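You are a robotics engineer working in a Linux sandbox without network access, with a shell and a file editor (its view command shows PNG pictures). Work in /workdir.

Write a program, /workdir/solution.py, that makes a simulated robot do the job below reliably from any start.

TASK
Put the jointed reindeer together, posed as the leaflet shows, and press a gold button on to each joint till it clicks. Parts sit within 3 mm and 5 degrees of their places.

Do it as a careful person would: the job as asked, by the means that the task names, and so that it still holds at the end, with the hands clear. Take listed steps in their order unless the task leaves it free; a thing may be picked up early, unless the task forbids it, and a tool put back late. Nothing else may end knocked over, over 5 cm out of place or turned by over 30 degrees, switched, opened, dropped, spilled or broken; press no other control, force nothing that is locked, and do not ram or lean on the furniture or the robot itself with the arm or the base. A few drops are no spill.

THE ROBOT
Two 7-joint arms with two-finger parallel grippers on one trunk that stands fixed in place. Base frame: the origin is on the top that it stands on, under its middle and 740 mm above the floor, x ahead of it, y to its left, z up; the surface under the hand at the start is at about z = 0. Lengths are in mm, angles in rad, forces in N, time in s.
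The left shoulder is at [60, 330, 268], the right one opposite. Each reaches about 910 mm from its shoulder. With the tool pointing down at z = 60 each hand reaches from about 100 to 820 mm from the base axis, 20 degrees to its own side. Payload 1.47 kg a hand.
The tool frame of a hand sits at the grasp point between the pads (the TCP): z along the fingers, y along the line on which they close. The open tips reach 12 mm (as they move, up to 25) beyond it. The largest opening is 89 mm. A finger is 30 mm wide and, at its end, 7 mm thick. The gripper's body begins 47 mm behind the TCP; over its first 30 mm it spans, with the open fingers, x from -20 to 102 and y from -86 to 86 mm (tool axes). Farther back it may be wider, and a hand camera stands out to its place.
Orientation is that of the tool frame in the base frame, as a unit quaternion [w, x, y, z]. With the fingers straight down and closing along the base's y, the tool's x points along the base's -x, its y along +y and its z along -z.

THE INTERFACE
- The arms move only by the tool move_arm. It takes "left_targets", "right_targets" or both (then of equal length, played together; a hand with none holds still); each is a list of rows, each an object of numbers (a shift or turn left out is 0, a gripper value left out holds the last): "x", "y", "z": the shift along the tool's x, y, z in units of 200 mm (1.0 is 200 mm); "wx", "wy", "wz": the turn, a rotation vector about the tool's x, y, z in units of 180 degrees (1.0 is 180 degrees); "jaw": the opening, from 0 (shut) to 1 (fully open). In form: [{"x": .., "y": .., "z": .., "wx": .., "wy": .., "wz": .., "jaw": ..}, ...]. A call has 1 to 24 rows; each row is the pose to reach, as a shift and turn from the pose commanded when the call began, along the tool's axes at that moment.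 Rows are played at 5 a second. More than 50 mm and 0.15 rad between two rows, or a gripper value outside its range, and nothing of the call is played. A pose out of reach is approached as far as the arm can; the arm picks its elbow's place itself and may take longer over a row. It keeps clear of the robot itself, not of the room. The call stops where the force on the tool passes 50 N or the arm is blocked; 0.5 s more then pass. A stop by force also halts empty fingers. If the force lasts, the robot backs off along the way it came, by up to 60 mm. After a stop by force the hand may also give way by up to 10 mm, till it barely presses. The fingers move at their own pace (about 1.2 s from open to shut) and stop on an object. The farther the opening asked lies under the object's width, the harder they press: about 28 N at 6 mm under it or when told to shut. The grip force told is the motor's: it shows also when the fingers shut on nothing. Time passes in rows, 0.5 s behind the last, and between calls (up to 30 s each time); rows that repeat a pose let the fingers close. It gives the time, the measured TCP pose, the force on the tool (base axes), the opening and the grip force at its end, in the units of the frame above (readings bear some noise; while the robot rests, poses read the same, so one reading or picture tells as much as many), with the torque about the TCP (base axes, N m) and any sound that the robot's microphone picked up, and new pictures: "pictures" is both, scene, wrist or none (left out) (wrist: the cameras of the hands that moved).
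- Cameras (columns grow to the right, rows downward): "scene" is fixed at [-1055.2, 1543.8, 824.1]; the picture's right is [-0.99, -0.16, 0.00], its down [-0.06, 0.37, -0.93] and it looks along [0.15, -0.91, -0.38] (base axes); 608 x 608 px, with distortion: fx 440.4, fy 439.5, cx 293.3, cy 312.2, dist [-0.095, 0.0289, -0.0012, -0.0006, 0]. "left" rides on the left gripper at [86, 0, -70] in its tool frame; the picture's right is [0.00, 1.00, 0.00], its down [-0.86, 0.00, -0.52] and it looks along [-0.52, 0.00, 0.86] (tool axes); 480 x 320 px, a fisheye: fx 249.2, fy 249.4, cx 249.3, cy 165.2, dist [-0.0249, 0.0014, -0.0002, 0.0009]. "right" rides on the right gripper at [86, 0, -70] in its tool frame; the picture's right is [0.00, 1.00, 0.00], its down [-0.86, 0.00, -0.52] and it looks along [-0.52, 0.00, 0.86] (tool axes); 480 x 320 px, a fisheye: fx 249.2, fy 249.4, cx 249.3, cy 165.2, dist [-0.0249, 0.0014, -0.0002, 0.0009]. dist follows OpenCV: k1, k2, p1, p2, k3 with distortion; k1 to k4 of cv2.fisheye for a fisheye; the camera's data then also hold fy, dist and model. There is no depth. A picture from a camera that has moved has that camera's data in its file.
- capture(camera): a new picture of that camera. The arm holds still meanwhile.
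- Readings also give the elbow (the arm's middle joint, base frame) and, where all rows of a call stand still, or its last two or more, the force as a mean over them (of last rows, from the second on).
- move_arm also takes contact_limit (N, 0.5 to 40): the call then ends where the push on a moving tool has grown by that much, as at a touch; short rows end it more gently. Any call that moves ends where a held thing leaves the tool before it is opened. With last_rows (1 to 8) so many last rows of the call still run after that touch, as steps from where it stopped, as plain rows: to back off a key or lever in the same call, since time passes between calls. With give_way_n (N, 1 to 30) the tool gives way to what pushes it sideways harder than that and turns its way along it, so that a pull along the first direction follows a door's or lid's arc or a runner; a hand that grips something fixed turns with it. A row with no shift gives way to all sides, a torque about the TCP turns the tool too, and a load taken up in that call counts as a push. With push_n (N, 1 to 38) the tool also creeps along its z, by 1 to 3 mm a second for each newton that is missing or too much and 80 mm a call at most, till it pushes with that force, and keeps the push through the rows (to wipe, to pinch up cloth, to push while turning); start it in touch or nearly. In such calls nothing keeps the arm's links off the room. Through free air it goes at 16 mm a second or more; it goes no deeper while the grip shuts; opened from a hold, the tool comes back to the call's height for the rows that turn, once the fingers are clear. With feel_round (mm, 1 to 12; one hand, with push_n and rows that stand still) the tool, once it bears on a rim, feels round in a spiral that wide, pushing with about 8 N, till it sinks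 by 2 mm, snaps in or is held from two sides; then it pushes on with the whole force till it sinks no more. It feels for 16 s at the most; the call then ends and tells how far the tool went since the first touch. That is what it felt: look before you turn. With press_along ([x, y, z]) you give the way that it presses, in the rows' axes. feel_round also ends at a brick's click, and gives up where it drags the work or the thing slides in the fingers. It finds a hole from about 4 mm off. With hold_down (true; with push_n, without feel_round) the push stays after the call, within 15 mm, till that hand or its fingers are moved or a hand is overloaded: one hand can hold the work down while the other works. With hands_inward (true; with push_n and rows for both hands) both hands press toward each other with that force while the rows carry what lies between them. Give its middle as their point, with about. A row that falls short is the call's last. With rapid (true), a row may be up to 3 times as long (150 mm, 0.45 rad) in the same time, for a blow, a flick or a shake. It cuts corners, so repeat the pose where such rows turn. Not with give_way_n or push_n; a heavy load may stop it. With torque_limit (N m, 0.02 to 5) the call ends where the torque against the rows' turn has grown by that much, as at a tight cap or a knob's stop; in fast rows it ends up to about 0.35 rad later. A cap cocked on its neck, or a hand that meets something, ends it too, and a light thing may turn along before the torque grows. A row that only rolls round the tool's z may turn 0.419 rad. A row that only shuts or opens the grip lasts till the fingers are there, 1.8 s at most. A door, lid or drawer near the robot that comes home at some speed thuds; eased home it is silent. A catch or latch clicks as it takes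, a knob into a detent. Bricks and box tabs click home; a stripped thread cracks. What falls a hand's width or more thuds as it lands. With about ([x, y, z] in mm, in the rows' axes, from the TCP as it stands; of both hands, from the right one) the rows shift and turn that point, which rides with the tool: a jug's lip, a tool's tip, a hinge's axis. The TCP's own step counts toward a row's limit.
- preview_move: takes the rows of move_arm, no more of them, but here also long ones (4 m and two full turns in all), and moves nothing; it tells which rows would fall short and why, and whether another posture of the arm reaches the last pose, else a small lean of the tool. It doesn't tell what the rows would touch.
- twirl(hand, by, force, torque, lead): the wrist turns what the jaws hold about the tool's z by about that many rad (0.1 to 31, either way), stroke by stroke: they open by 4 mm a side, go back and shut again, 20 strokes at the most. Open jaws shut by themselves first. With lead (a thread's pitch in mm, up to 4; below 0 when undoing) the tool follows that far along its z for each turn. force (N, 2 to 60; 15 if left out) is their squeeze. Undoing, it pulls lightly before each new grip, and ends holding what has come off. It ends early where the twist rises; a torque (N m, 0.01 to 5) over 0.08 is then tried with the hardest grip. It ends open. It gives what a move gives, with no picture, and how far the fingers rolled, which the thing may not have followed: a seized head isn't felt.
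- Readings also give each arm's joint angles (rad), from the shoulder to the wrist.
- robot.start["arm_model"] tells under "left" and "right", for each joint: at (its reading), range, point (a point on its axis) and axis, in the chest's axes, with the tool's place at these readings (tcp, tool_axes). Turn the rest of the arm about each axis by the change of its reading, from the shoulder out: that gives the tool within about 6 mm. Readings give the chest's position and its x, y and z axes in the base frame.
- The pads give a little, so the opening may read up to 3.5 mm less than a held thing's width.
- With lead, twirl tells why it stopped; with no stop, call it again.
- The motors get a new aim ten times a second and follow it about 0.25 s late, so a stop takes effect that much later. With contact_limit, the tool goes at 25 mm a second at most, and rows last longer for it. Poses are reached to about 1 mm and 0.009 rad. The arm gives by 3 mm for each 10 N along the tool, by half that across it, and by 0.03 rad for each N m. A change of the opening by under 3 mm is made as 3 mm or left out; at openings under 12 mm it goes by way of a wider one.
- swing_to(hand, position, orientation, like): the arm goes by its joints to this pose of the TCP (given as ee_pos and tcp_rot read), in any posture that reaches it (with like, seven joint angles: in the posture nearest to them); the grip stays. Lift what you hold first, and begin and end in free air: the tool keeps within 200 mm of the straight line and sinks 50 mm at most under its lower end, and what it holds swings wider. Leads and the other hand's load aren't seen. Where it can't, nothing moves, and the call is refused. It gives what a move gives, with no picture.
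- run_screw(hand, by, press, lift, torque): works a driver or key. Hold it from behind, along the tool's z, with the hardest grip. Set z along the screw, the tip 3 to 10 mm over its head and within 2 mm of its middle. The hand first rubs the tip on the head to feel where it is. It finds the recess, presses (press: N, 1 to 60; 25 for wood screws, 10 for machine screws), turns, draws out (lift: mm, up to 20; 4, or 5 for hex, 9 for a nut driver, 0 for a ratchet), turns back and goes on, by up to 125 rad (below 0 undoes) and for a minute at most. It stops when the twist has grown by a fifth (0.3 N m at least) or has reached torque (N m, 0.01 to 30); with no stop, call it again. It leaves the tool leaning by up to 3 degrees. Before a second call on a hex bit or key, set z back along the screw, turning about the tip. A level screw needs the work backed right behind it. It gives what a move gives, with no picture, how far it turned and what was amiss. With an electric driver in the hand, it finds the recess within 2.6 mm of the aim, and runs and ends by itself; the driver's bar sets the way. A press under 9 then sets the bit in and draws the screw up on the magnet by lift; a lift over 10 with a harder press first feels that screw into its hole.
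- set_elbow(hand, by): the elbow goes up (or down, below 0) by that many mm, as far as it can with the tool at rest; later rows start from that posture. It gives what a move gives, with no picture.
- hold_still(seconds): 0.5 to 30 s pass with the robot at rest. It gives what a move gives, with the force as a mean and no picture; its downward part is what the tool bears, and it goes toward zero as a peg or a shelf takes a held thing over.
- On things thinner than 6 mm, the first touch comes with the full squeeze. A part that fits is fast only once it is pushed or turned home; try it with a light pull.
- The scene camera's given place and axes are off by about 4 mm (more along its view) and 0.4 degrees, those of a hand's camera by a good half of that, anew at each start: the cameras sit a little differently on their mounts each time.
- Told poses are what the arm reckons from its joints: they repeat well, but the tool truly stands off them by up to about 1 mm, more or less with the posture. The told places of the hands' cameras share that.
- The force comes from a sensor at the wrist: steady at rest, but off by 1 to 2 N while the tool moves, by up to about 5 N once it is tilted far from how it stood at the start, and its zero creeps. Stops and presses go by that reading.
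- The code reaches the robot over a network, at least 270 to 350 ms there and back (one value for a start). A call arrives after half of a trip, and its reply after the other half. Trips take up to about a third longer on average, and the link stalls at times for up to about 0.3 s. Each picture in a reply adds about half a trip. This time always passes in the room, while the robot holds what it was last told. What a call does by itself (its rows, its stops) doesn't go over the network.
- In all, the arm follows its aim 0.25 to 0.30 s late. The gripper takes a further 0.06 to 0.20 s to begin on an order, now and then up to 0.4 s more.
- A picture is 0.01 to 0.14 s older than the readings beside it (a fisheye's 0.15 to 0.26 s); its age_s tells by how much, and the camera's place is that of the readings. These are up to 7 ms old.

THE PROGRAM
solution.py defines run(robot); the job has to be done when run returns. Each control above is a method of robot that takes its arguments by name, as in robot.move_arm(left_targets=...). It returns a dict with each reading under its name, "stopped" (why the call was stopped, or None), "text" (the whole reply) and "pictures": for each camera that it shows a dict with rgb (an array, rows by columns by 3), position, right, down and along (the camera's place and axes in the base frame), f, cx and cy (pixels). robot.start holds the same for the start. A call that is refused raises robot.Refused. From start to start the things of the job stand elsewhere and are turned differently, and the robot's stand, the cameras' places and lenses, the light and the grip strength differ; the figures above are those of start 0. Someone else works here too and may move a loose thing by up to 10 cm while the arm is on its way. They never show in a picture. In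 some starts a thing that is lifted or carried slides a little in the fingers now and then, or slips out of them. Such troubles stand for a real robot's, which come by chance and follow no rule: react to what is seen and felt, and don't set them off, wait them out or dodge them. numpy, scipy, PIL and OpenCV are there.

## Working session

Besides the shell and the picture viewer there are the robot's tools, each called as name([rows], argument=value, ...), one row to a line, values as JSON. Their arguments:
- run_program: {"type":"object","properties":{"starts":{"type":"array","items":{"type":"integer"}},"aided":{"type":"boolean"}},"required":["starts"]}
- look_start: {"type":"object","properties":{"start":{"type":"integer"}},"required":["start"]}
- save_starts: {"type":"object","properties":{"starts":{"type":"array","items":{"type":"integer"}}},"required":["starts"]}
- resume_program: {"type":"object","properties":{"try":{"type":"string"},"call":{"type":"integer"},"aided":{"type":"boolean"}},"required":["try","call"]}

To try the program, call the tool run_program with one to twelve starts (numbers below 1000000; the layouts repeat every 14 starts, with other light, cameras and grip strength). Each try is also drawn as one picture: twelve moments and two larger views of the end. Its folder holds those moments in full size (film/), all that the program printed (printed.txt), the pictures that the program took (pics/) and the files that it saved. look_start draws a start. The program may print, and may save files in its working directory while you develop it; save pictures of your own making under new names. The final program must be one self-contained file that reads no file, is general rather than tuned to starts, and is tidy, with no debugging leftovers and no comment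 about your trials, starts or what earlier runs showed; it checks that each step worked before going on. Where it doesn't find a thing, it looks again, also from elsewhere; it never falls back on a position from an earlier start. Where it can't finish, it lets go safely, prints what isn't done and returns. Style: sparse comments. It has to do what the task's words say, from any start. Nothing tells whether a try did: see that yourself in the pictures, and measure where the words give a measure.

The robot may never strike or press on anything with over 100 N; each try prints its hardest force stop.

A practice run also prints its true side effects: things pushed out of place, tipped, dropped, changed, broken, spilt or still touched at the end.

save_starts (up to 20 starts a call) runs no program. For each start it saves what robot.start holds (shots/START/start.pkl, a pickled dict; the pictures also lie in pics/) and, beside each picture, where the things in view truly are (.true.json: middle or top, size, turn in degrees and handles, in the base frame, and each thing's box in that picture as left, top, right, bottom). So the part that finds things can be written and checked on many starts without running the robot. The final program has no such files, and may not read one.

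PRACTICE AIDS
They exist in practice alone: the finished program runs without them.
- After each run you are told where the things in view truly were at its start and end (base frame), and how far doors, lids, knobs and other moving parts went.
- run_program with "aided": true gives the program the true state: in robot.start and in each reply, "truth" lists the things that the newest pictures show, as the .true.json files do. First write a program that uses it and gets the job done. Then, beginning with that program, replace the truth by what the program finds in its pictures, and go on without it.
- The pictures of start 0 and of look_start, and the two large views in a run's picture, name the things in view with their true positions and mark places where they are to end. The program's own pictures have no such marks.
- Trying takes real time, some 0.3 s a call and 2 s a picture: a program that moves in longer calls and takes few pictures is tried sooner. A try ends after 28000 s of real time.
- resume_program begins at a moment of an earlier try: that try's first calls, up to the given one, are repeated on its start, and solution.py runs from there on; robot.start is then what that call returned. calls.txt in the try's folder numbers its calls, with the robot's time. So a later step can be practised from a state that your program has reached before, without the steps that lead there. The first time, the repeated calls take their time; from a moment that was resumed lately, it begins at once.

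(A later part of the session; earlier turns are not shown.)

```bash
cd /workdir/dev; wc -l *.py; cat kin.py
```

```text
  162 arm.py
   14 build.py
   29 cam.py
   21 dbg.py
   29 dbg0.py
   14 e7.py
   18 e8.py
   34 e9.py
   36 fake.py
   23 fitshapes.py
  494 job.py
  311 kin.py
    9 lay.py
   23 leaf.py
   14 leaf2.py
   13 mont.py
   28 ref.py
   37 refine.py
   45 shapes.py
   85 sim.py
    2 sub.py
   19 tdet.py
  330 vis.py
 1790 total
import numpy as np
from numpy.linalg import inv
from scipy.spatial.transform import Rotation

SIDES = ('left', 'right')
UP = np.array([0., 0., 1.])
OPEN = 88.9
HEADINGS = np.linspace(0, 2 * np.pi, 12, endpoint=False)
LENS = np.array([86., 0., -70.])
SIGHT = np.array([-0.517, 0., 0.856])
MOUNT = Rotation.from_matrix(np.c_[[0, 1, 0], np.cross(SIGHT, [0, 1, 0]), SIGHT]).as_matrix()
EFFORT = np.array([0.8, 0.8, 0.7, 0.7, 0.7, 0.5, 0.25])
LEAST_GAP, TRAVEL_GAP, TRAVEL_FLOOR = 5., 22., 26.

# Capsules (link, end, end, radius) of the right arm stretched upward, from its shoulder.
ARM_SHAPE = [(1, (0, -15, 0), (0, -15, 0), 52), (2, (0, 65, 0), (0, 65, 0), 50), (2, (0, 70, 40), (0, 60, 110), 45),
             (2, (0, 20, 130), (0, 0, 165), 50), (3, (0, 0, 190), (52, 10, 293), 50),
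             (4, (52, -60, 293), (-20, -55, 375), 45), (4, (-25, -30, 400), (-25, 0, 420), 48),
             (5, (-25, 0, 460), (-25, 0, 510), 42), (5, (-25, -45, 540), (-25, -62, 635), 34),
             (6, (-25, 0, 635), (-101, 0, 640), 42), (6, (-101, 0, 670), (-101, 0, 720), 40)]
HAND_SHAPE = [((0, 0, -140), (0, 0, -85), 40), ((0, -22, -85), (0, 22, -85), 34), ((50, 0, -112), (80, 0, -85), 13),
              ((88, 0, -76), (88, 0, -76), 20)]
FOOT_SHAPE = [((0, 0, -260), (0, 0, -35), 50), ((-60, 0, -235), (-78, 0, -235), 24)]
MAST_SHAPE = [((0, 0, 0), (0, 0, 46), 50), ((-95, 0, 92), (43, 0, 92), 34), ((0, 0, 110), (-155, 0, 690), 27),
              ((-120, -30, 790), (-120, 30, 790), 65)]


def turn(axis, angle):
    angle = np.asarray(angle, float)
    i, j = (axis + 1) % 3, (axis + 2) % 3
    R = np.zeros(angle.shape + (3, 3))
    R[..., axis, axis] = 1
    R[..., i, i] = R[..., j, j] = np.cos(angle)
    R[..., j, i] = np.sin(angle)
    R[..., i, j] = -np.sin(angle)
    return R


def wrap(angle):
    return (angle + np.pi) % (2 * np.pi) - np.pi


def apply(R, v):
    return (R @ np.asarray(v, float)[..., None])[..., 0]


def back(R):
    return np.swapaxes(R, -1, -2)


def norm(v):
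    return np.linalg.norm(v, axis=-1)


def frame(p=(0, 0, 0), R=np.eye(3)):
    T = np.eye(4)
    T[:3, :3], T[:3, 3] = R, p
    return T


def flat(x, y, z, yaw=0.):
    return frame((x, y, z), turn(2, yaw))


def nudge(v):
    return frame(v[:3], Rotation.from_rotvec(v[3:]).as_matrix())


def raised(T, by):
    return frame(UP * by) @ T


def carry(T, points):
    return np.asarray(points, float) @ T[:3, :3].T + T[:3, 3]


def yaw_of(T):
    return np.arctan2(T[1, 0], T[0, 0])


def spin_of(T):
    return Rotation.from_matrix(T[:3, :3]).as_rotvec()


def pointing(heading, lean=0.):
    """Fingers down, the camera's side toward the heading; a lean raises the camera."""
    return turn(2, heading) @ turn(1, -lean) @ np.diag([1., -1., -1.])


def tip_reach(width):
    """The fingers swing on links, so their tips come forward as they shut."""
    return np.sqrt(55. ** 2 - (width / 2 - 9.) ** 2) - 30.


def balls_of(capsules):
    out = []
    for a, b, r in capsules:
        a, b = np.array(a, float), np.array(b, float)
        out += [[*p, r] for p in np.linspace(a, b, int(np.ceil(norm(b - a) / r / 0.9)) + 1)]
    return np.array(out)


def hand_balls(width):
    y, z = width / 2, tip_reach(width)
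    fingers = [c for s in (-1, 1) for c in (
        ((-6, s * (y + 2), z - 7), (6, s * (y + 2), z - 7), 8), ((0, s * (y + 2), z - 22), (0, s * (y + 4), z - 34), 15),
        ((0, s * (y + 18), z - 52), (0, s * (y + 25), z - 65), 17))]
    return balls_of(HAND_SHAPE + fingers)


def gaps(a, ra, b, rb):
    d2 = (a * a).sum(-1)[..., :, None] + (b * b).sum(-1)[..., None, :] - 2 * a @ back(b)
    return np.sqrt(np.maximum(d2, 0)) - ra[:, None] - rb


class Chain:
    """One arm's kinematics, from the model that the robot tells."""

    def __init__(self, start, side):
        model = start['arm_model'][side]
        chest, origin = np.array(start['chest axes']).T, np.array(start['chest position'])
        axes, points = np.array(model['axis']) @ chest.T, np.array(model['point']) @ chest.T + origin
        tcp, tool = chest @ model['tcp'] + origin, chest @ np.array(model['tool_axes']).T
        for k, angle in enumerate(model['at']):
            R, p = Rotation.from_rotvec(-angle * axes[k] / norm(axes[k])).as_matrix(), points[k].copy()
            axes[k:], points[k:] = axes[k:] @ R.T, (points[k:] - p) @ R.T + p
            tcp, tool = R @ (tcp - p) + p, R @ tool
        self.points, self.tcp, self.tool = points, tcp, Rotation.from_matrix(tool).as_matrix()
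        self.shoulder = points[0]
        self.about = np.abs(axes).argmax(1)
        self.sign = np.sign(axes[range(7), self.about])
        self.low, self.high = np.array(model['range']).T
        parts = [(link, balls_of([shape])) for link, *shape in ARM_SHAPE]
        self.link = np.concatenate([[link] * len(b) for link, b in parts])
        self.shape = np.vstack([b for _, b in parts]) * [1, self.sign[0], 1, 1] + [*self.shoulder, 0]
        self.foot = balls_of(FOOT_SHAPE) + [*self.shoulder, 0]

    def frames(self, q):
        q = np.asarray(q, float)
        R, t = [np.broadcast_to(np.eye(3), q.shape[:-1] + (3, 3))], [np.zeros(q.shape[:-1] + (3,))]
        for k, p in enumerate(self.points):
            step = turn(self.about[k], self.sign[k] * q[..., k])
            t.append(t[-1] + apply(R[-1], p - step @ p))
            R.append(R[-1] @ step)
        return np.stack(R, -3), np.stack(t, -2)

    def pose(self, q):
        R, t = self.frames(q)
        return R[..., 7, :, :] @ self.tcp + t[..., 7, :], R[..., 7, :, :] @ self.tool

    def balls(self, q, hand):
        R, t = self.frames(q)
        link = np.r_[self.link, [7] * len(hand)]
        rest = np.vstack([self.shape[:, :3], hand[:, :3] @ self.tool.T + self.tcp])
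        return apply(R[..., link, :, :], rest) + t[..., link, :], np.r_[self.shape[:, 3], hand[:, 3]], link

    def slack(self, q):
        return np.minimum(q - self.low, self.high - q).min(-1)

    def postures(self, T, step=0.04):
        """All postures for a pose, swept over the last joint."""
        p, R = T[:3, 3], T[:3, :3]
        S, E, W, F = self.points[[0, 3, 4, 6]]
        u, v, G = E - S, W - E, R @ self.tool.T
        q7 = np.tile(np.arange(self.low[6], self.high[6], step), 2)
        branch = np.repeat([1, -1], len(q7) // 2)
        G6 = G @ turn(2, -q7)
        reach = S - p - G @ (F - self.tcp) - G6 @ (W - F)
        with np.errstate(invalid='ignore'):
            bend = np.arccos(((reach ** 2).sum(1) - u @ u - v @ v) / (2 * norm(u) * norm(v)))
            q4 = np.arctan2(u[0], u[2]) - np.arctan2(v[0], v[2]) + bend
            s4, s6 = -turn(1, -q4) @ u - v, apply(back(G6), reach)
            q6 = wrap(branch * np.arccos(s4[:, 2] / np.hypot(s6[:, 0], s6[:, 2])) - np.arctan2(s6[:, 0], s6[:, 2]))
        s5 = apply(turn(1, q6), s6)
        q5 = wrap(np.arctan2(s4[:, 1], s4[:, 0]) - np.arctan2(s5[:, 1], s5[:, 0]))
        G3 = G6 @ back(turn(1, q4) @ turn(2, q5) @ turn(1, q6))
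        q1, q3 = np.arctan2(G3[:, 1, 2], G3[:, 0, 2]), np.arctan2(G3[:, 2, 1], -G3[:, 2, 0])
        q2 = np.arccos(np.clip(G3[:, 2, 2], -1, 1))
        q = np.vstack([np.c_[q1, q2, q3, q4, q5, q6, q7],
                       np.c_[wrap(q1 + np.pi), -q2, wrap(q3 + np.pi), q4, q5, q6, q7]])
        q = q[np.isfinite(q).all(1) & (np.abs(q[:, 0] + q[:, 2]) < 3.4)] * self.sign
        return q[self.slack(q) > 0.03]

    def follow(self, q, T):
        """The postures passed when the tool goes straight to a pose with the least joint motion."""
        q, p, R = np.array(q, float, ndmin=2), T[:3, 3], T[:3, :3]
        p0, R0 = self.pose(q)
        spin = Rotation.from_matrix(R @ back(R0)).as_rotvec()
        count = int(max(norm(p - p0).max() / 15, norm(spin).max() / 0.08)) + 1
        path = []
        for share in np.r_[np.arange(1, count + 1) / count, 1]:
            F, t = self.frames(q)
            at, tool = F[:, 7] @ self.tcp + t[:, 7], F[:, 7] @ self.tool
            axes = np.stack([F[:, k, :, self.about[k]] * self.sign[k] for k in range(7)], 1)
            arms = at[:, None] - apply(F[:, :7], self.points) - t[:, :7]
            J = back(np.concatenate([np.cross(axes, arms) / 300, axes], 2))
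            aim = Rotation.from_rotvec(spin * share).as_matrix() @ R0
            miss = np.c_[(p0 + (p - p0) * share - at) / 300, Rotation.from_matrix(aim @ back(tool)).as_rotvec()]
            q = q + (back(J) @ np.linalg.solve(J @ back(J) + 1e-4 * np.eye(6), miss[..., None]))[..., 0]
            path.append(q)
        return np.stack(path, 1)


class Room:
    """The space that the arms may use: a box, less the stands behind the mat's closed sides."""

    def __init__(self, low, high, edges=()):
        self.low, self.high, self.edges = np.array(low, float), np.array(high, float), edges

    def gap(self, c, r):
        free = np.minimum(c[..., :2] - self.low, self.high - c[..., :2]).min(-1)
        for way, edge in self.edges:
            front = (way * (edge - c[..., 0]) + 0.36 * c[..., 2]) * 0.94
            free = np.minimum(free, np.maximum(front, c[..., 2] - 270))
        return free - r


class Space:
    """Clearance and paths for one arm while the other stands still."""

    def __init__(self, chain, hand, fixed, room):
        self.chain, self.hand, self.fixed, self.room = chain, hand, fixed, room

    def clearance(self, q):
        c, r, link = self.chain.balls(q, self.hand)
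        padded = r + np.minimum(0.4 * r, 13)
        out = [self.room.gap(c, r).min(-1), (c[..., link < 7, 2] - r[link < 7]).min(-1) - 40]
        for a, balls in ((link > 1, self.fixed), (link > 2, self.chain.foot)):
            out.append(gaps(c[..., a, :], padded[a], balls[:, :3], balls[:, 3]).min((-1, -2)))
        for a, b in ((link > 4, link < 3), (link == 7, (link == 3) | (link == 4))):
            out.append(gaps(c[..., a, :], padded[a], c[..., b, :], r[b]).min((-1, -2)))
        return np.min(out, 0)

    def lowest(self, q):
        c, r, link = self.chain.balls(q, self.hand)
        return (c[..., 2] - r)[..., link > 2].min(-1)

    def strain(self, path):
        """How tight and how awkward runs of postures are; infinite where they can't be played."""
        clear, slack, q = self.clearance(path).min(1), self.chain.slack(path).min(1), path[:, 0]
        R, t = self.chain.frames(q)
        elbow = (R[:, 3] @ self.chain.points[3] + t[:, 3])[:, 2]
        total = (np.maximum(35 - clear, 0) ** 2 / 80 + np.maximum(0.3 - slack, 0) * 15 + np.maximum(480 - elbow, 0) / 60
                 + 0.7 * np.abs(q[:, 4]) + 2 * np.maximum(np.abs(q[:, 2]) - 1.2, 0) + 5 * np.maximum(1.5 - q[:, 3], 0)
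                 + 2 * np.abs(np.diff(path, axis=1)).sum(1)[:, :6].max(1))
        return np.where((clear > LEAST_GAP) & (slack > 0.06), total, np.inf)

    def choices(self, poses, now=None, keep=10):
        """(cost, posture at the first pose) of the ways to run through the poses in straight lines."""
        def cost(path):
            return self.strain(path) + (0 if now is None else np.abs(path[:, 0] - now) @ EFFORT)

        q = self.chain.postures(poses[-1])
        first = cost(q[:, None])
        picked = []
        while len(picked) < keep and np.isfinite(first).any():
            picked.append(q[first.argmin()])
            first[np.abs(q - picked[-1]).max(1) < 0.2] = np.inf
        if not picked:
            return []
        path = np.array(picked)[:, None]
        for pose in poses[-2::-1]:
            path = np.concatenate([self.chain.follow(path[:, 0], pose)[:, ::-1], path], 1)
        q = path[:, 0]
        total = cost(path) + np.maximum(TRAVEL_GAP - self.clearance(q), 0)
        good = np.isfinite(total) & (norm(self.chain.pose(q)[0] - poses[0][:3, 3]) < 2)
        return list(zip(total[good], q[good]))

    def route(self, start, goal, rng, gap, floor, tries=300):
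        """Postures that lead from start to goal along free straight lines in joint space, or None."""
        ends = np.array([start, goal])
        have, height = self.clearance(ends), self.lowest(ends)

        def free(a, b):
            q = np.linspace(a, b, int(np.abs(b - a) @ EFFORT / 0.035) + 2)
            away = np.maximum(np.abs(q[:, None] - ends)[..., :6].max(-1) - 0.1, 0)
            bad = np.flatnonzero((self.clearance(q) < np.minimum((have + 25 * away).min(1), gap) - 2)
                                 | (self.lowest(q) < np.minimum((height + 25 * away).min(1), floor) - 2))
            return (q[-1], True) if not len(bad) else (q[max(bad[0] - 2, 0)], False)

        if free(start, goal)[1]:
            return [start, goal]
        trees = [[(start, None)], [(goal, None)]]
        for n in range(tries):
            spread = rng.uniform(0.1, min(0.3 + n / 60, 1.5))
            aim = np.clip(start + (goal - start) * rng.random() + spread * rng.normal(size=7),
                          self.chain.low + 0.1, self.chain.high - 0.1)
            for tree in trees[::1 if n % 2 else -1]:
                near = tree[int((np.abs(np.array([node[0] for node in tree]) - aim) @ EFFORT).argmin())]
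                aim, met = free(near[0], aim)
                tree.append((aim, near))
            if met:
                break
        else:
            return None
        path = []
        for tree in trees:
            node, path = tree[-1], path[::-1]
            while node:
                path.append(node[0])
                node = node[1]
        for _ in range(40):
            i, j = sorted(rng.choice(len(path) - 1, 2))
            a, b = (path[k] + (path[k + 1] - path[k]) * rng.random() for k in (i, j))
            if j > i and free(a, b)[1]:
                path[i + 1:j + 1] = [a, b]
        out = [0]
        while out[-1] < len(path) - 1:
            last = out[-1]
            out.append(next(j for j in range(len(path) - 1, last, -1) if j == last + 1 or free(path[last], path[j])[1]))
        return [path[i] for i in out]
```

```bash
cd /workdir/dev; cat shapes.py | cut -c1-220; cat arm.py; cat dbg0.py
```

```text
import numpy as np
DRAWINGS = {'body': ([('brown',
            [(-64.76, 17.6, 16.16), (-49.02, 1.67, 33.76), (-49.11, 19.83, 15.91), (2.44, -0.13, 34.12), (29.98, 19.96, 16.45), (60.92, 17.56, 17.78),
             (46.74, 1.61, 34.86), (-59.87, 2.48, 23.01), (57.68, 3.97, 23.79), (-25.09, -0.06, 33.07), (25.0, -0.01, 33.02)])],
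          [('white', [(-28.47, 10.2, 12.13), (16.6, 9.96, 11.81), (16.53, 40.0, 12.03), (-28.44, 40.0, 11.94)]),
           ('red', [(-28.77, 9.98, 8.12), (16.42, 10.05, 8.41), (16.49, 40.0, 8.39), (-28.51, 40.0, 8.42)]),
           ('gold', [(-6.11, 29.58, 0.0), (-12.5, 9.97, 0.0), (-1.47, 17.13, 0.0)]), ('gold', [(-16.18, 22.05, 0.0), (4.34, 22.13, 0.0), (-6.06, 13.65, 0.0)]),
           ('gold', [(-5.72, 29.16, 0.0), (0.47, 9.81, 0.0), (-11.06, 17.54, 0.0)])]),
 'head': ([('cream', [(18.47, 59.98, 3.1), (12.65, 74.89, 3.11)]), ('cream', [(12.37, 74.53, 3.57), (16.27, 91.6, 3.07)]),
           ('cream', [(13.18, 73.87, 3.15), (0.33, 81.86, 3.02)]), ('cream', [(30.95, 60.02, 3.12), (35.77, 74.46, 3.09)]),
           ('cream', [(36.29, 74.57, 3.23), (33.31, 91.44, 3.12)]), ('cream', [(35.19, 72.75, 3.13), (47.18, 81.74, 3.0)]),
           ('brown', [(-0.03, 0.04, 14.05), (20.91, 43.32, 14.0)]), ('brown', [(24.14, 43.79, 17.95), (51.92, 36.73, 10.08)]),
           ('brown', [(13.19, 52.54, 5.02), (0.34, 57.67, 5.52), (-6.86, 58.89, 2.02)]), ('black', [(59.18, 40.68, 4.93)])],
          [('cream', [(51.01, 34.69, 10.94)]), ('black', [(59.18, 40.68, 4.93)]), ('white', [(30.17, 48.77, 4.19)]), ('black', [(31.44, 48.8, 2.0)]),
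           ('green', [(-8.07, 26.02, 3.97), (25.08, 10.17, 4.05)]), ('gold', [(14.98, 14.79, 3.53)]), ('hole', [(-0.06, -0.03, 2.76)])]),
 'tail': ([('cream', [(0.03, 0.15, 11.1), (-1.97, 26.14, 10.72), (4.36, 43.3, 3.43)])], [('white', [(3.92, 44.29, 13.5)]), ('hole', [(-0.01, -0.05, 2.73)])]),
 'hind leg': ([('green', [(-0.12, 0.06, 12.99), (2.7, -21.82, 11.18)]), ('green', [(2.85, -21.79, 11.05), (-7.29, -51.78, 8.13)]),
               ('green', [(-7.42, -51.03, 8.09), (-3.86, -80.03, 7.66)]),
               ('dark', [(-11.52, -81.21, 0.0), (5.3, -81.42, 0.0), (8.84, -92.29, 0.0), (-11.71, -92.25, 0.0)])],
              [('white', [(-20.0, -20.5, 2.72), (20.0, -20.67, 2.62)]), ('white', [(-20.0, -33.49, 2.7), (20.0, -33.7, 2.54)]),
               ('white', [(-20.0, -46.58, 2.6), (20.0, -46.7, 2.56)]), ('white', [(-20.0, -59.62, 2.63), (20.0, -59.61, 2.61)]),
               ('white', [(-20.0, -72.55, 2.54), (20.0, -72.77, 2.68)]), ('hole', [(-0.14, -0.05, 2.66)])]),
 'foreleg': ([('red', [(-0.02, 0.18, 11.94), (1.37, -47.73, 8.49)]), ('red', [(1.89, -46.77, 8.71), (-0.44, -80.86, 7.76)]),
              ('dark', [(-8.65, -81.27, 0.0), (7.99, -81.51, 0.0), (11.76, -92.43, 0.0), (-8.71, -92.26, 0.0)])],
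             [('white', [(-20.0, -20.28, 2.66), (20.0, -20.77, 2.67)]), ('white', [(-20.0, -33.46, 2.72), (20.0, -33.74, 2.65)]),
              ('white', [(-20.0, -46.67, 2.68), (20.0, -46.68, 2.61)]), ('white', [(-20.0, -59.58, 2.63), (20.0, -59.81, 2.62)]),
              ('white', [(-20.0, -72.63, 2.64), (20.0, -72.75, 2.61)]), ('hole', [(-0.02, -0.02, 2.66)])])}
COLOURS = dict(brown=(184, 118, 66), red=(190, 62, 55), green=(82, 130, 78), white=(230, 218, 205), gold=(205, 155, 60),
               cream=(240, 210, 168), dark=(80, 58, 48), black=(55, 52, 52), hole=(50, 35, 25), brass=(170, 125, 65), mat=(108, 113, 119))
THICK, REST, CELL = 4., 12., 2.
LEVEL = (3, 3, 0.01, 1e-4, 1e-4, 0.06)
HELD = (3, 3, 0.5, 0.02, 0.02, 0.05)
FREE = (3, 3, 3, 0.08, 0.08, 0.08)
MAT_SIZE = np.array([420., 860.])
NEAR = np.array([250., 480.])

# Part, and its peg and angle in the body's frame, in the leaflet's order.
JOINTS = [('hind leg', -57.0, -15.1, -22.4), ('hind leg', -22.1, -18.3, -0.4), ('foreleg', 23.75, -18.45, 0.),
          ('foreleg', 58.65, -16.35, 23.7), ('tail', -64.9, 19.75, 49.3), ('head', 60.8, 19.25, -9.9)]
# Where each thing is held: x, y, the pads' direction and the width between them.
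GRIPS = {'hind leg': (-2.3, -37., 74., 21.5), 'foreleg': (1., -40., 91.5, 20.3), 'tail': (-1.3, 19., 94.4, 21.5),
         'head': (8., 16.6, 64.2, 28.), 'button': (0., 0., 0., 14.)}
BUTTON_ORDER = (4, 5, 0, 1, 2, 3)
PEG, SPARE, DETOUR = 5., 13., 25.
PROBES = [(0, 0)] * 3 + [(r * x, r * y) for r in (0.8, 1.6) for x, y in ((1, 0), (-1, 0), (0, 1), (0, -1))]
from vis import *


class Trouble(Exception):
    """A step did not work."""


class Arm:
    """One arm: its readings, straight moves, planned swings and pictures."""

    def __init__(self, robot, side):
        self.robot, self.side, self.chain = robot, side, Chain(robot.start, side)
        self.other = self.home = self.thing = self.held = None
        self.parked = self.calibrated = False
        self.floor, self.fix, self.trail, self.barred = 280., np.eye(4), [], []
        self.rng = np.random.default_rng(0)
        self.read(robot.start)
        self.aim = self.pose
        balls = self.balls()
        self.room = Room(np.minimum(balls[:, :2].min(0) - 80, -NEAR), np.maximum(balls[:, :2].max(0) + 80, NEAR[1]))

    def read(self, reply):
        turned = Rotation.from_quat(np.roll(reply[self.side + '_tcp_rot'], -1))
        self.pose = frame(reply[self.side + '_ee_pos'], turned.as_matrix())
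        self.q, self.width = np.array(reply[self.side + '_joint angles']), reply[self.side + '_grip_width']
        self.force = np.array(reply[self.side + '_ft_force'])

    def balls(self, q=None):
        c, r, _ = self.chain.balls(self.q if q is None else q, hand_balls(self.width))
        return np.vstack([np.c_[c, r], self.chain.foot])

    def loaded(self, width):
        """The hand's shape with what it holds."""
        load = carry(self.held, self.thing.points[::24] - UP * self.thing.height) if self.thing else np.zeros((0, 3))
        return np.vstack([hand_balls(width), np.c_[load, [0] * len(load)]])

    def space(self, hand=None, other=None):
        hand = self.loaded(self.width) if hand is None else hand
        fixed = self.other.balls(other)
        fixed[:, 3] += 20 * (fixed[:, 2] > 200)
        return Space(self.chain, hand, np.vstack([fixed, balls_of(MAST_SHAPE)]), self.room)

    def move(self, goal=None, width=None, step=30., hold=0, **options):
        """Goes straight to the goal. Returns the robot's last reply."""
        goal = self.aim if goal is None else goal
        while True:
            start, way = self.aim, inv(self.aim) @ goal
            way = np.r_[way[:3, 3], spin_of(way)]
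            count = int(max(norm(way[:3]) / step, norm(way[3:]) / 0.12)) + 1
            shares = np.r_[np.arange(1, count + 1) / count, [1] * hold][:24]
            jaw = {} if width is None else {'jaw': min(width / OPEN, 1.)}
            rows = [dict(zip(('x', 'y', 'z', 'wx', 'wy', 'wz'), (s * way / np.repeat([200, np.pi], 3)).tolist()), **jaw)
                    for s in shares]
            reply = self.robot.move_arm(**{self.side + '_targets': rows}, **options)
            self.read(reply)
            self.aim = start @ nudge(way * shares[-1])
            LOG(self.side, 'move', self.aim[:3, 3].round(1), 'err', (self.pose - self.aim)[:3, 3].round(1), 'f', self.force, 'w', self.width, 'clr', int(self.space().clearance(self.q)), EXTRA(reply))
            if "on the row's line" in reply['text']:
                self.aim = start @ nudge(way * ((inv(start) @ self.pose)[:3, 3] @ way[:3]) / max(way[:3] @ way[:3], 1e-6))
            elif reply['stopped'] or norm((self.pose - self.aim)[:3, 3]) > 12:
                self.aim = self.pose
                if 'contact_limit' not in options:
                    raise Trouble(reply['stopped'] or 'the arm fell short')
            if reply['stopped'] or shares[-1] == 1:
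                return reply

    def swing(self, goal, gap):
        path = self.space().route(self.q, goal, self.rng, gap, self.floor)
        if not path:
            LOG('NOROUTE', gap, self.q, goal)
            return False
        ahead = [q for a, b in zip(path, path[1:]) for q in np.linspace(a, b, int(np.abs(b - a)[:6].max()) + 2)[1:]]
        while ahead:
            q = ahead.pop(0)
            p, R = self.chain.pose(q)
            try:
                reply = self.robot.swing_to(hand=self.side, position=p.tolist(), like=q.tolist(),
                                            orientation=np.roll(Rotation.from_matrix(R).as_quat(), 1).tolist())
            except self.robot.Refused:
                LOG('REFUSED', self.side, gap, self.q, q, self.width)
                if np.abs(q - self.q).max() < 0.25:
                    self.barred.append(p)
                    return False
                ahead[:0] = (self.q + q) / 2, q
                continue
            self.read(reply)
            LOG(self.side, 'swing', p.round(), q, 'dq', np.abs(self.q - q).max().round(2), 'clr', int(self.space().clearance(self.q)), EXTRA(reply))
            self.aim = self.pose if reply['stopped'] else frame(p, R)
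            if reply['stopped']:
                raise Trouble(reply['stopped'])
            if np.abs(q - self.q).max() > 0.35:
                return False
        return True

    def entry(self, pose, width):
        """A pose in free air from which the tool can go straight to the given one."""
        hand = self.loaded(width)
        pose = raised(pose, max(self.floor + 10 - (carry(pose, hand[:, :3])[:, 2] - hand[:, 3]).min(), 0))
        for column, room in ((self.chain.shoulder, 135), (self.other.chain.shoulder, 115), (np.zeros(3), 125)):
            away = carry(pose, hand[:, :3])[:, :2] - column[:2]
            way = away.mean(0) / norm(away.mean(0))
            pose = flat(*way * max(room - (norm(away) - hand[:, 3]).min(), 0), 0) @ pose
        return pose

    def plans(self, options, width, moving=True, limit=np.inf):
        """(cost, option, poses, posture), best first, for options that are (penalty, poses to run through)."""
        space, found = self.space(hand_balls(width), self.other.home), []
        for index in np.argsort([penalty for penalty, _ in options], kind='stable'):
            penalty, poses = options[index]
            if penalty + 2 >= min([plan[0] for plan in found] + [limit]):
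                break
            poses = [self.entry(poses[0], width), *poses]
            penalty += 3 * sum(norm(place - poses[0][:3, 3]) < 50 for place in self.barred)
            found += [(cost + penalty, index, poses, q) for cost, q in space.choices(poses, self.q if moving else None)]
        return sorted(found, key=lambda plan: plan[0])

    def travel(self, postures):
        """Swings to the first of the postures that it finds a way to. Returns which one that is."""
        self.retreat()
        self.parked = False
        for gap in TRAVEL_GAP + np.array([14, 30, 0, 14]):
            for index, q in enumerate(postures):
                if self.swing(q, gap):
                    return index
        raise Trouble('no way there for the %s arm' % self.side)

    def enter(self, plans, width=None):
        """Brings the tool to the first pose of the best option that it can get to. Returns which one that is."""
        self.other.park()
        self.retreat()
        if width and width < self.width - 3:
            self.move(width=width)
        LOG('plans', [(round(p[0], 1), int(p[1])) for p in plans[:4]])
        _, index, poses, _ = plans[self.travel([plan[3] for plan in plans[:4]])]
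        self.trail = poses[:1]
        self.move(poses[1], width, hold=1 + int(abs((width or self.width) - self.width) / 14))
        self.trail = poses[:2]
        return index

    def park(self):
        if self.home is not None and not self.parked:
            self.travel([self.home])
            self.parked = True

    def lower(self, goal, step=2.):
        """Goes down to the goal unless it touches something first. Returns the height that is left."""
        self.move(goal, step=step, contact_limit=3.)
        return self.pose[2, 3] - goal[2, 3]

    def retreat(self):
        while self.trail:
            pose = self.trail.pop()
            if norm((pose - self.aim)[:3, 3]) > 3:
                self.move(pose)

    def look(self):
        view = View(self.robot.capture(camera=self.side)['pictures'][self.side], self.pose[:3, 3], self.fix)
        view.calibrated = self.calibrated
        view.hide_fingers(view.tool, self.width)
        view.hide_balls(np.vstack([self.space().fixed, self.chain.foot, self.balls()[:len(self.chain.link)]]))
        LOG(KEEP(view))
        return view
import pickle
import time
np.set_printoptions(suppress=True, precision=2, linewidth=250, legacy='1.25')
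LOGF = open('log.txt', 'w')
CALLS = [0]
T0 = time.process_time()
def LOG(*a):
    print('%4.0f %4d' % (time.process_time() - T0, CALLS[0]), *a, file=LOGF, flush=True)
def EXTRA(d):
    return ' / '.join(l for l in d['text'].split('\n') if not l.startswith(('left_','right_','chest','head pan','truth')) and 'allow a turn' not in l)[:400]
def PR(T): return '%s yaw %.1f tilt %s'%(T[:3,3].round(2),np.degrees(yaw_of(T)),np.degrees(T[2,:2]).round(1))
def WATCH(robot):
    out = open('truth.txt', 'w')
    def wrapped(f):
        def g(**k):
            d = f(**k)
            CALLS[0] += 1
            for t in d.get('truth', []) if isinstance(d, dict) else []:
                print(CALLS[0], t['name'], t.get('centre'), t.get('yaw'), t.get('size'), file=out, flush=True)
            return d
        return g
    for n in ('move_arm', 'swing_to', 'capture'):
        try: setattr(robot, n, wrapped(getattr(robot, n)))
        except Exception as e: return e
def KEEP(view):
    with open('views.pkl', 'ab') as f:
        d = dict(view.__dict__, n=CALLS[0]); d['rgb'] = cv2.imencode('.png', view.rgb.round().astype(np.uint8))[1]; d['clear'] = cv2.imencode('.png', view.clear)[1]
        pickle.dump(d, f)
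    return 'look'
```

```bash
cd /workdir/dev; cat vis.py
```

```text
import copy
import cv2
from scipy.spatial import KDTree
from scipy import fft, ndimage
from kin import *
from shapes import *


def hull(circles):
    around = np.linspace(0, 2 * np.pi, 72, endpoint=False)
    points = np.vstack([np.c_[x + r * np.cos(around), y + r * np.sin(around)] for x, y, r in circles])
    return cv2.convexHull(points.astype(np.float32))[:, 0].astype(float)


def inside(polygon, points):
    side = np.roll(polygon, -1, 0) - polygon
    out = np.c_[side[:, 1], -side[:, 0]]
    return (points[..., :2] @ out.T <= (polygon * out).sum(1)).all(-1)


def tint(rgb, mat):
    """Red over green and green over blue, as logarithms, against the mat's colour."""
    return -np.diff(np.log((rgb + 8) / (mat + 8)), axis=-1)


def circle(count):
    around = np.linspace(0, 2 * np.pi, count, endpoint=False)
    return np.c_[np.cos(around), np.sin(around), 0 * around]


class Plate:
    """A flat painted part. Its frame lies in its top face."""
    height, yaws = THICK, np.linspace(0, 2 * np.pi, 60, endpoint=False)

    def __init__(self, name, spacing=1.5):
        self.name = name
        self.solid, self.paint = ([(c, hull(circles)) for c, circles in group] for group in DRAWINGS[name])
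        points, normals = [], []
        for _, polygon in self.solid + self.paint:
            ring = np.vstack([polygon, polygon[0]])
            side = np.diff(ring, axis=0)
            run = np.r_[0, np.cumsum(norm(side))]
            at = np.arange(0.3, run[-1], min(spacing, run[-1] / 20))
            points.append(np.c_[np.interp(at, run, ring[:, 0]), np.interp(at, run, ring[:, 1]), 0 * at])
            way = (side / norm(side)[:, None])[np.searchsorted(run, at) - 1]
            normals.append(np.c_[way[:, 1], -way[:, 0], 0 * at])
        points, normals = np.vstack(points), np.vstack(normals)
        deep, within, beyond, far = (self.colour_at(points + normals * d) for d in (-1.5, -0.15, 0.15, 1.5))
        keep = (within != beyond).any(1) & within.any(1) & (deep == within).all(1) & (far == beyond).all(1)
        self.points, self.normals, self.within, self.beyond = points[keep], normals[keep], within[keep], beyond[keep]
        self.rim = ~self.beyond.any(1)
        grid = np.mgrid[-100:101:CELL, -100:101:CELL, 0:1].reshape(3, -1).T
        self.area = grid[self.covers(grid)]
        self.middle = self.area.mean(0)
        self.tint = tint(self.colour_at(self.area), np.array(COLOURS['mat']))

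    def covers(self, points):
        return np.any([inside(polygon, points) for _, polygon in self.solid], 0)

    def colour_at(self, points):
        out = np.zeros(points.shape[:-1] + (3,))
        for colour, polygon in self.solid + self.paint:
            out[inside(polygon, points)] = COLOURS[colour]
        return out * self.covers(points)[..., None]

    def less(self, cover):
        """The same part, without what lies under or next to the given places."""
        rest, tree = copy.copy(self), KDTree(cover)
        for fields in (('points', 'normals', 'within', 'beyond', 'rim'), ('area', 'tint')):
            keep = tree.query(getattr(self, fields[0]))[0] > 6
            for field in fields:
                setattr(rest, field, getattr(self, field)[keep])
        return rest

    def edges(self, eye):
        """Clean edges as seen from the eye: points, outward normals and the change of colour, where known."""
        wall = ((eye - self.points) * self.normals).sum(1) / max(eye[2], 1) * THICK
        keep = ~self.rim | (wall < 0.3)
        change = (self.beyond - self.within) * ~self.rim[:, None]
        return self.points[keep], self.normals[keep], change[keep]


class Button:
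    """A gold button. Its frame lies at the foot of its shallow dome."""
    name, radius, height, yaws, middle = 'button', 7., 8.3, [0.], np.zeros(3)

    def __init__(self):
        self.normals = circle(48)
        self.points = self.normals * self.radius
        self.area = np.vstack([circle(6) * 2, circle(14) * 5])
        self.tint = np.tile(tint(np.array(COLOURS['brass']), np.array(COLOURS['mat'])), (len(self.area), 1))

    def edges(self, eye):
        near = self.normals @ eye > self.radius
        top, foot = near | (eye[2] > 0), near | (eye[2] < -self.height)
        side = np.cross(UP, eye) / norm(eye[:2])
        sides = np.repeat([side, -side], 4, 0)
        drop = UP * self.height * np.tile([0.2, 0.4, 0.6, 0.8], 2)[:, None]
        points = np.vstack([self.points[top], self.points[foot] - UP * self.height, sides * self.radius - drop])
        return points, np.vstack([self.normals[top], self.normals[foot], sides]), 0 * points


class View:
    """A hand camera's picture; pose takes the camera's frame to the base frame."""

    def __init__(self, picture, tcp, fix):
        axes = Rotation.from_matrix(np.c_[picture['right'], picture['down'], picture['along']]).as_matrix()
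        self.tool = frame(tcp, axes @ MOUNT.T)
        self.pose = self.tool @ frame(LENS, MOUNT) @ fix
        self.focal, self.centre = np.array([picture['f'], picture['fy']]), np.array([picture['cx'], picture['cy']])
        self.dist = np.r_[np.array(picture['dist'], float)[::-1], 1]
        self.rgb = cv2.GaussianBlur(np.asarray(picture['rgb'], np.float32), (0, 0), 0.6)
        rows, cols = np.indices(self.rgb.shape[:2])
        self.clear = (norm((np.dstack([cols, rows]) - self.centre) / self.focal) < 0.95).astype(np.uint8)
        self.clear[:3] = self.clear[-3:] = self.clear[:, :3] = self.clear[:, -3:] = 0

    def pixels(self, c):
        radius = np.hypot(c[..., 0], c[..., 1]) + 1e-9
        angle = np.minimum(np.arctan2(radius, c[..., 2]), 1.5)
        return self.centre + self.focal * c[..., :2] * (angle * np.polyval(self.dist, angle ** 2) / radius)[..., None]

    def project(self, points):
        return self.pixels(carry(inv(self.pose), points))

    def tints(self, points):
        """Tints at places, and whether they show. The mat, the bluest thing there is, serves as the reference."""
        pixels = cv2.blur(self.rgb, (5, 5))[(self.clear > 0) & (self.rgb[..., 2] > 0.3 * self.rgb.mean())][::7]
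        order = np.argsort(pixels[:, 2] / (pixels[:, 0] + 1))
        mat, uv = np.median(pixels[order[int(0.82 * len(order)):]], 0), self.project(points)
        return tint(self.sample(self.rgb, uv), mat), self.sample(self.clear, uv) > 0

    def hide(self, points):
        cv2.fillConvexPoly(self.clear, cv2.convexHull(self.project(points).round().astype(np.int32)), 0)

    def hide_balls(self, balls):
        around = np.linspace(0, 2 * np.pi, 12, endpoint=False)[:, None]
        for *centre, radius in balls:
            way = centre - self.pose[:3, 3]
            if way @ self.pose[:3, 2] > 0.2 * norm(way):
                _, u, v = np.linalg.svd([way])[2]
                self.hide(centre + (radius + 6) * (u * np.cos(around) + v * np.sin(around)))

    def hide_fingers(self, tool, width):
        y, z = width / 2, tip_reach(width)
        for side in (-1, 1):
            for section in ([(y - 1.5, z + 1), (y + 10, z + 1), (y - 1.5, z - 42), (y + 17, z - 42)],
                            [(y - 2, z - 38), (y + 20, z - 38), (0, -70), (80, -70)]):
                self.hide(carry(tool, [(x, side * a, b) for x in (-17, 17) for a, b in section]))

    def sample(self, image, uv):
        return cv2.remap(image, np.array(uv, np.float32, ndmin=3, order='C'), None, cv2.INTER_LINEAR).reshape(uv.shape[:-1] + image.shape[2:])

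    def match(self, model, seen, span):
        """Looks for the model's edges up to span pixels from where the pose `seen` (camera frame) puts them."""
        points, normals, change = model.edges(inv(seen)[:3, 3])
        uv = self.pixels(carry(seen, points))
        along = self.pixels(carry(seen, points + 0.1 * np.cross(UP, normals))) - uv
        along /= norm(along)[:, None] + 1e-9
        across = along[:, ::-1] * [1, -1]
        across *= np.sign(((self.pixels(carry(seen, points + 0.1 * normals)) - uv) * across).sum(1))[:, None]
        shown = self.sample(self.clear, uv) > 0
        steps = np.arange(-span - 1, span + 1.1, 0.5)
        line = uv[:, None] + steps[:, None] * across[:, None]
        profile = sum(self.sample(self.rgb, line + s * along[:, None]) for s in (-1, 0, 1)) / 3
        slope = (profile[:, 2:] - profile[:, :-2]) / (profile.mean((1, 2))[:, None, None] + 15)
        known = change.any(1)
        strength = np.where(known[:, None], (slope * (change / (norm(change)[:, None] + 1e-9))[:, None]).sum(2), norm(slope))
        a, b, c = strength[:, :-2], strength[:, 1:-1], strength[:, 2:]
        score = b * ((b >= a) & (b > c)) * np.exp(-0.7 * (steps[2:-2] / span) ** 2)
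        k, n = score.argmax(1), np.arange(len(uv))
        a, b, c = a[n, k], b[n, k], c[n, k]
        shift = steps[k + 2] + 0.25 * np.clip((a - c) / np.minimum(a - 2 * b + c, -1e-6), -1, 1)
        weight = np.clip((b - 0.04) / 0.1, 0, 1) * (score[n, k] > 0) * np.where(known, 1, 0.7)
        return points[shown], (uv + shift[:, None] * across)[shown], across[shown], weight[shown]


def adjust(sights, sigma, spans=(6, 4, 2.5, 2)):
    """Fits parameters with prior spread sigma. A sight is (view, model, function from parameters to pose in the camera).

    Returns the parameters, the share of visible edges that were met, and the number of visible edges."""
    sigma = np.array(sigma, float)
    x, share, count = np.zeros(len(sigma)), 0., 0
    for span in spans:
        found = [view.match(model, seen(x * sigma), span) for view, model, seen in sights]
        weight = np.concatenate([f[3] for f in found])
        count = len(weight)
        if count < 8:
            return x * sigma, 0., count

        def misses(x):
            return np.concatenate([((view.pixels(carry(seen(x * sigma), points)) - uv) * across).sum(1)
                                   for (view, _, seen), (points, uv, across, _) in zip(sights, found)])

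        miss = misses(x)
        J = np.stack([(misses(x + 1e-3 * e) - miss) / 1e-3 for e in np.eye(len(x))], 1)
        step = np.zeros(len(x))
        for soft in np.geomspace(span, max(span / 5, 0.5), 8):
            w = weight / (1 + ((miss + J @ step) / soft) ** 2) ** 2
            step = -np.linalg.solve(J.T @ (J * w[:, None]) + np.eye(len(x)), J.T @ (w * miss) + x)
        x += step
        share = np.mean((np.abs(miss + J @ step) < 1) & (weight > 0.2))
    return x * sigma, share, count


def locate(model, views, guess, sigma, spans=(6, 4, 2.5, 2)):
    sights = [(v, model, lambda x, T=inv(v.pose) @ guess: T @ nudge(x)) for v in views]
    x, share, count = adjust(sights, sigma, spans)
    return guess @ nudge(x), share, count


def lattice(low, high, z, cell=CELL):
    x, y = np.mgrid[low[0]:high[0]:cell, low[1]:high[1]:cell]
    return np.dstack([x, y, 0 * x + z])


def suspects(model, view, low, high, count):
    """Flat poses at which the picture's edges and tints are most like the model's."""
    eye = view.pose[:3, 3]
    grid = lattice(np.maximum(low, eye[:2] - 1.8 * eye[2]), np.minimum(high, eye[:2] + 1.8 * eye[2]), 10.)
    if min(grid.shape[:2]) < 10:
        return []
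    tints, shown = view.tints(grid)
    light = np.log(view.sample(cv2.GaussianBlur(view.rgb, (0, 0), 150 / eye[2]), view.project(grid)) + 15)
    gx, gy = np.gradient(light, axis=(0, 1))
    grain = np.dstack([(gx * gx - gy * gy).sum(2), 2 * (gx * gy).sum(2)]) / ((gx * gx + gy * gy).sum(2, keepdims=True) + 0.015)
    tints = np.clip(tints, -0.8, 1.3)
    image = np.dstack([grain, tints, (tints ** 2).sum(2), shown]) * ndimage.binary_erosion(shown)[..., None]
    size = [fft.next_fast_len(n + 46, True) for n in shown.shape]
    spectrum = fft.rfft2(image.astype(np.float32).transpose(2, 0, 1), size)
    scores = []
    for yaw in model.yaws:
        T = flat(0, 0, 0, yaw) @ frame(-model.middle)
        doubled = 2 * (np.arctan2(model.normals[:, 1], model.normals[:, 0]) + yaw)
        paint = np.c_[2 * model.tint, -np.ones(len(model.area)), 0.25 - (model.tint ** 2).sum(1)] / len(model.area)
        kernel = np.zeros((*size, 6), np.float32)
        for points, part, values in ((model.points, kernel[..., :2], np.c_[np.cos(doubled), np.sin(doubled)] / len(doubled)),
                                     (model.area, kernel[..., 2:], paint)):
            np.add.at(part, tuple((carry(T, points)[:, :2] / CELL).round().astype(int).T), values)
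        total = (spectrum * fft.rfft2(kernel.transpose(2, 0, 1).copy()).conj()).sum(0)
        scores.append(fft.irfft2(total, size)[:shown.shape[0], :shown.shape[1]])
    scores = np.array(scores)
    peaks = np.argwhere((scores == ndimage.maximum_filter(scores, (9, 5, 5), mode='wrap')) & (scores > 0.2))
    peaks = sorted(peaks, key=lambda at: -scores[tuple(at)])[:count]
    return [flat(*grid[i, j], model.yaws[k]) @ frame(-model.middle) for k, i, j in peaks]


def likeness(model, view, pose):
    """From 0 to 1: how well the tints at the pose are the model's, and whether enough of it shows."""
    tints, shown = view.tints(carry(pose, model.area))
    if shown.mean() < 0.3:
        return 0.
    miss = norm(tints - model.tint)[shown] / (0.2 + 0.35 * norm(model.tint).mean())
    return np.exp(-0.5 * miss ** 2).mean() * min(shown.mean() + 0.35, 1)


def detect(model, view, low, high, count=8):
    """(score, pose) of the model's kind of thing in a picture, lying on the mat or on a rest; best first."""
    eye, found = view.pose[:3, 3], []
    for guess in suspects(model, view, low, high, count):
        for z in (model.height, REST + model.height)[:1 if model.name in ('body', 'button') else 2]:
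            ray = carry(guess, model.middle) - eye
            pose, share, _ = locate(model, [view], frame(ray * (z - guess[2, 3]) / ray[2]) @ guess, LEVEL,
                                    np.geomspace(max(1100 / norm(ray), 3), 2, 4))
            found.append((share * likeness(model, view, pose), pose))
    out = []
    for score, pose in sorted(found, key=lambda f: -f[0]):
        if all(norm(carry(pose, model.middle) - carry(other[1], model.middle)) > (10 if model.name == 'button' else 30) for other in out):
            out.append((score, pose))
    return out


class Table:
    """The work mat: where it lies, the room around it and what is on it."""

    def __init__(self, views, body, columns):
        grid = lattice((-400, -1300), (900, 1300), 0., 4.)
        steps, light, weight = np.zeros((2, *grid.shape[:2])), np.zeros(grid.shape[:2]), np.full(grid.shape[:2], 1e-3)
        for view in views:
            uv = view.project(grid)
            blue = np.log(view.sample(view.rgb, uv)[..., 2] + 10)
            shown = ndimage.binary_erosion(view.sample(view.clear, uv) > 0, iterations=2)
            steps += np.clip(np.gradient(blue), -0.1, 0.1) * shown
            light, weight = light + blue * shown, weight + shown
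        a, b = (MAT_SIZE // 4).astype(int)
        along_y = ndimage.uniform_filter1d(steps[0] / weight, b, 1, origin=-(b // 2))
        along_x = ndimage.uniform_filter1d(steps[1] / weight, a, 0, origin=-(a // 2))
        score = along_y[a:, :-b] - along_y[:-a, :-b] + along_x[:-a, b:] - along_x[:-a, :-b]
        corner = grid[:-a, :-b, :2]
        score[(np.abs(corner + MAT_SIZE / 2 - body[:2, 3]) > MAT_SIZE / 2 - 30).any(2)] = -1
        i, j = np.unravel_index(score.argmax(), score.shape)
        self.low, self.high, self.columns = corner[i, j], corner[i, j] + MAT_SIZE, columns

        # The dark floor shows past the open side; leaflets and a wall stand past the other.
        past = [light[rows, j:j + b].sum() / weight[rows, j:j + b].sum() for rows in (slice(i - 30, i - 10), slice(i + a + 10, i + a + 30))]
        low, high = np.minimum(self.low - (230, 160), -NEAR), np.maximum(self.high + (230, 160), NEAR)
        if past[0] < past[1]:
            self.room = Room(low - (300, 0), high, [(1, self.high[0])])
        else:
            self.room = Room(low, high + (300, 0), [(-1, self.low[0])])
        LOG('## mat', self.low, self.high, past, score.max())
        self.grid = lattice(self.low - 40, self.high + 40, 2.)
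        self.taken = np.ones(self.grid.shape[:2], bool)
        for view in views:
            self.note(view)

    def note(self, view):
        tints, shown = view.tints(self.grid)
        shown &= norm(self.grid[..., :2] - view.pose[:2, 3]) < 1.4 * view.pose[2, 3]
        self.taken[shown] = ndimage.binary_opening(norm(tints) > 0.27, np.ones((2, 2)))[shown]

    def cells(self, points):
        at = np.clip(((points[..., :2] - self.grid[0, 0, :2]) / CELL).round().astype(int), 0, np.array(self.taken.shape) - 1)
        return at[..., 0], at[..., 1]

    def distances(self, points):
        free = np.ones_like(self.taken)
        free[self.cells(points)] = False
        return ndimage.distance_transform_edt(free) * CELL

    def leeway(self, points, without):
        """How far places are from any thing, the one that covers `without` left aside."""
        others = self.taken & (self.distances(without) > 8)
        return (ndimage.distance_transform_edt(~others) * CELL)[self.cells(points)]

    def inset(self, points):
        return np.minimum(points[..., :2] - self.low, self.high - points[..., :2]).min(-1)

    def off_columns(self, points):
        """Distances from the left arm's foot, the right arm's and the mast's."""
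        return norm(points[..., None, :2] - self.columns)
```

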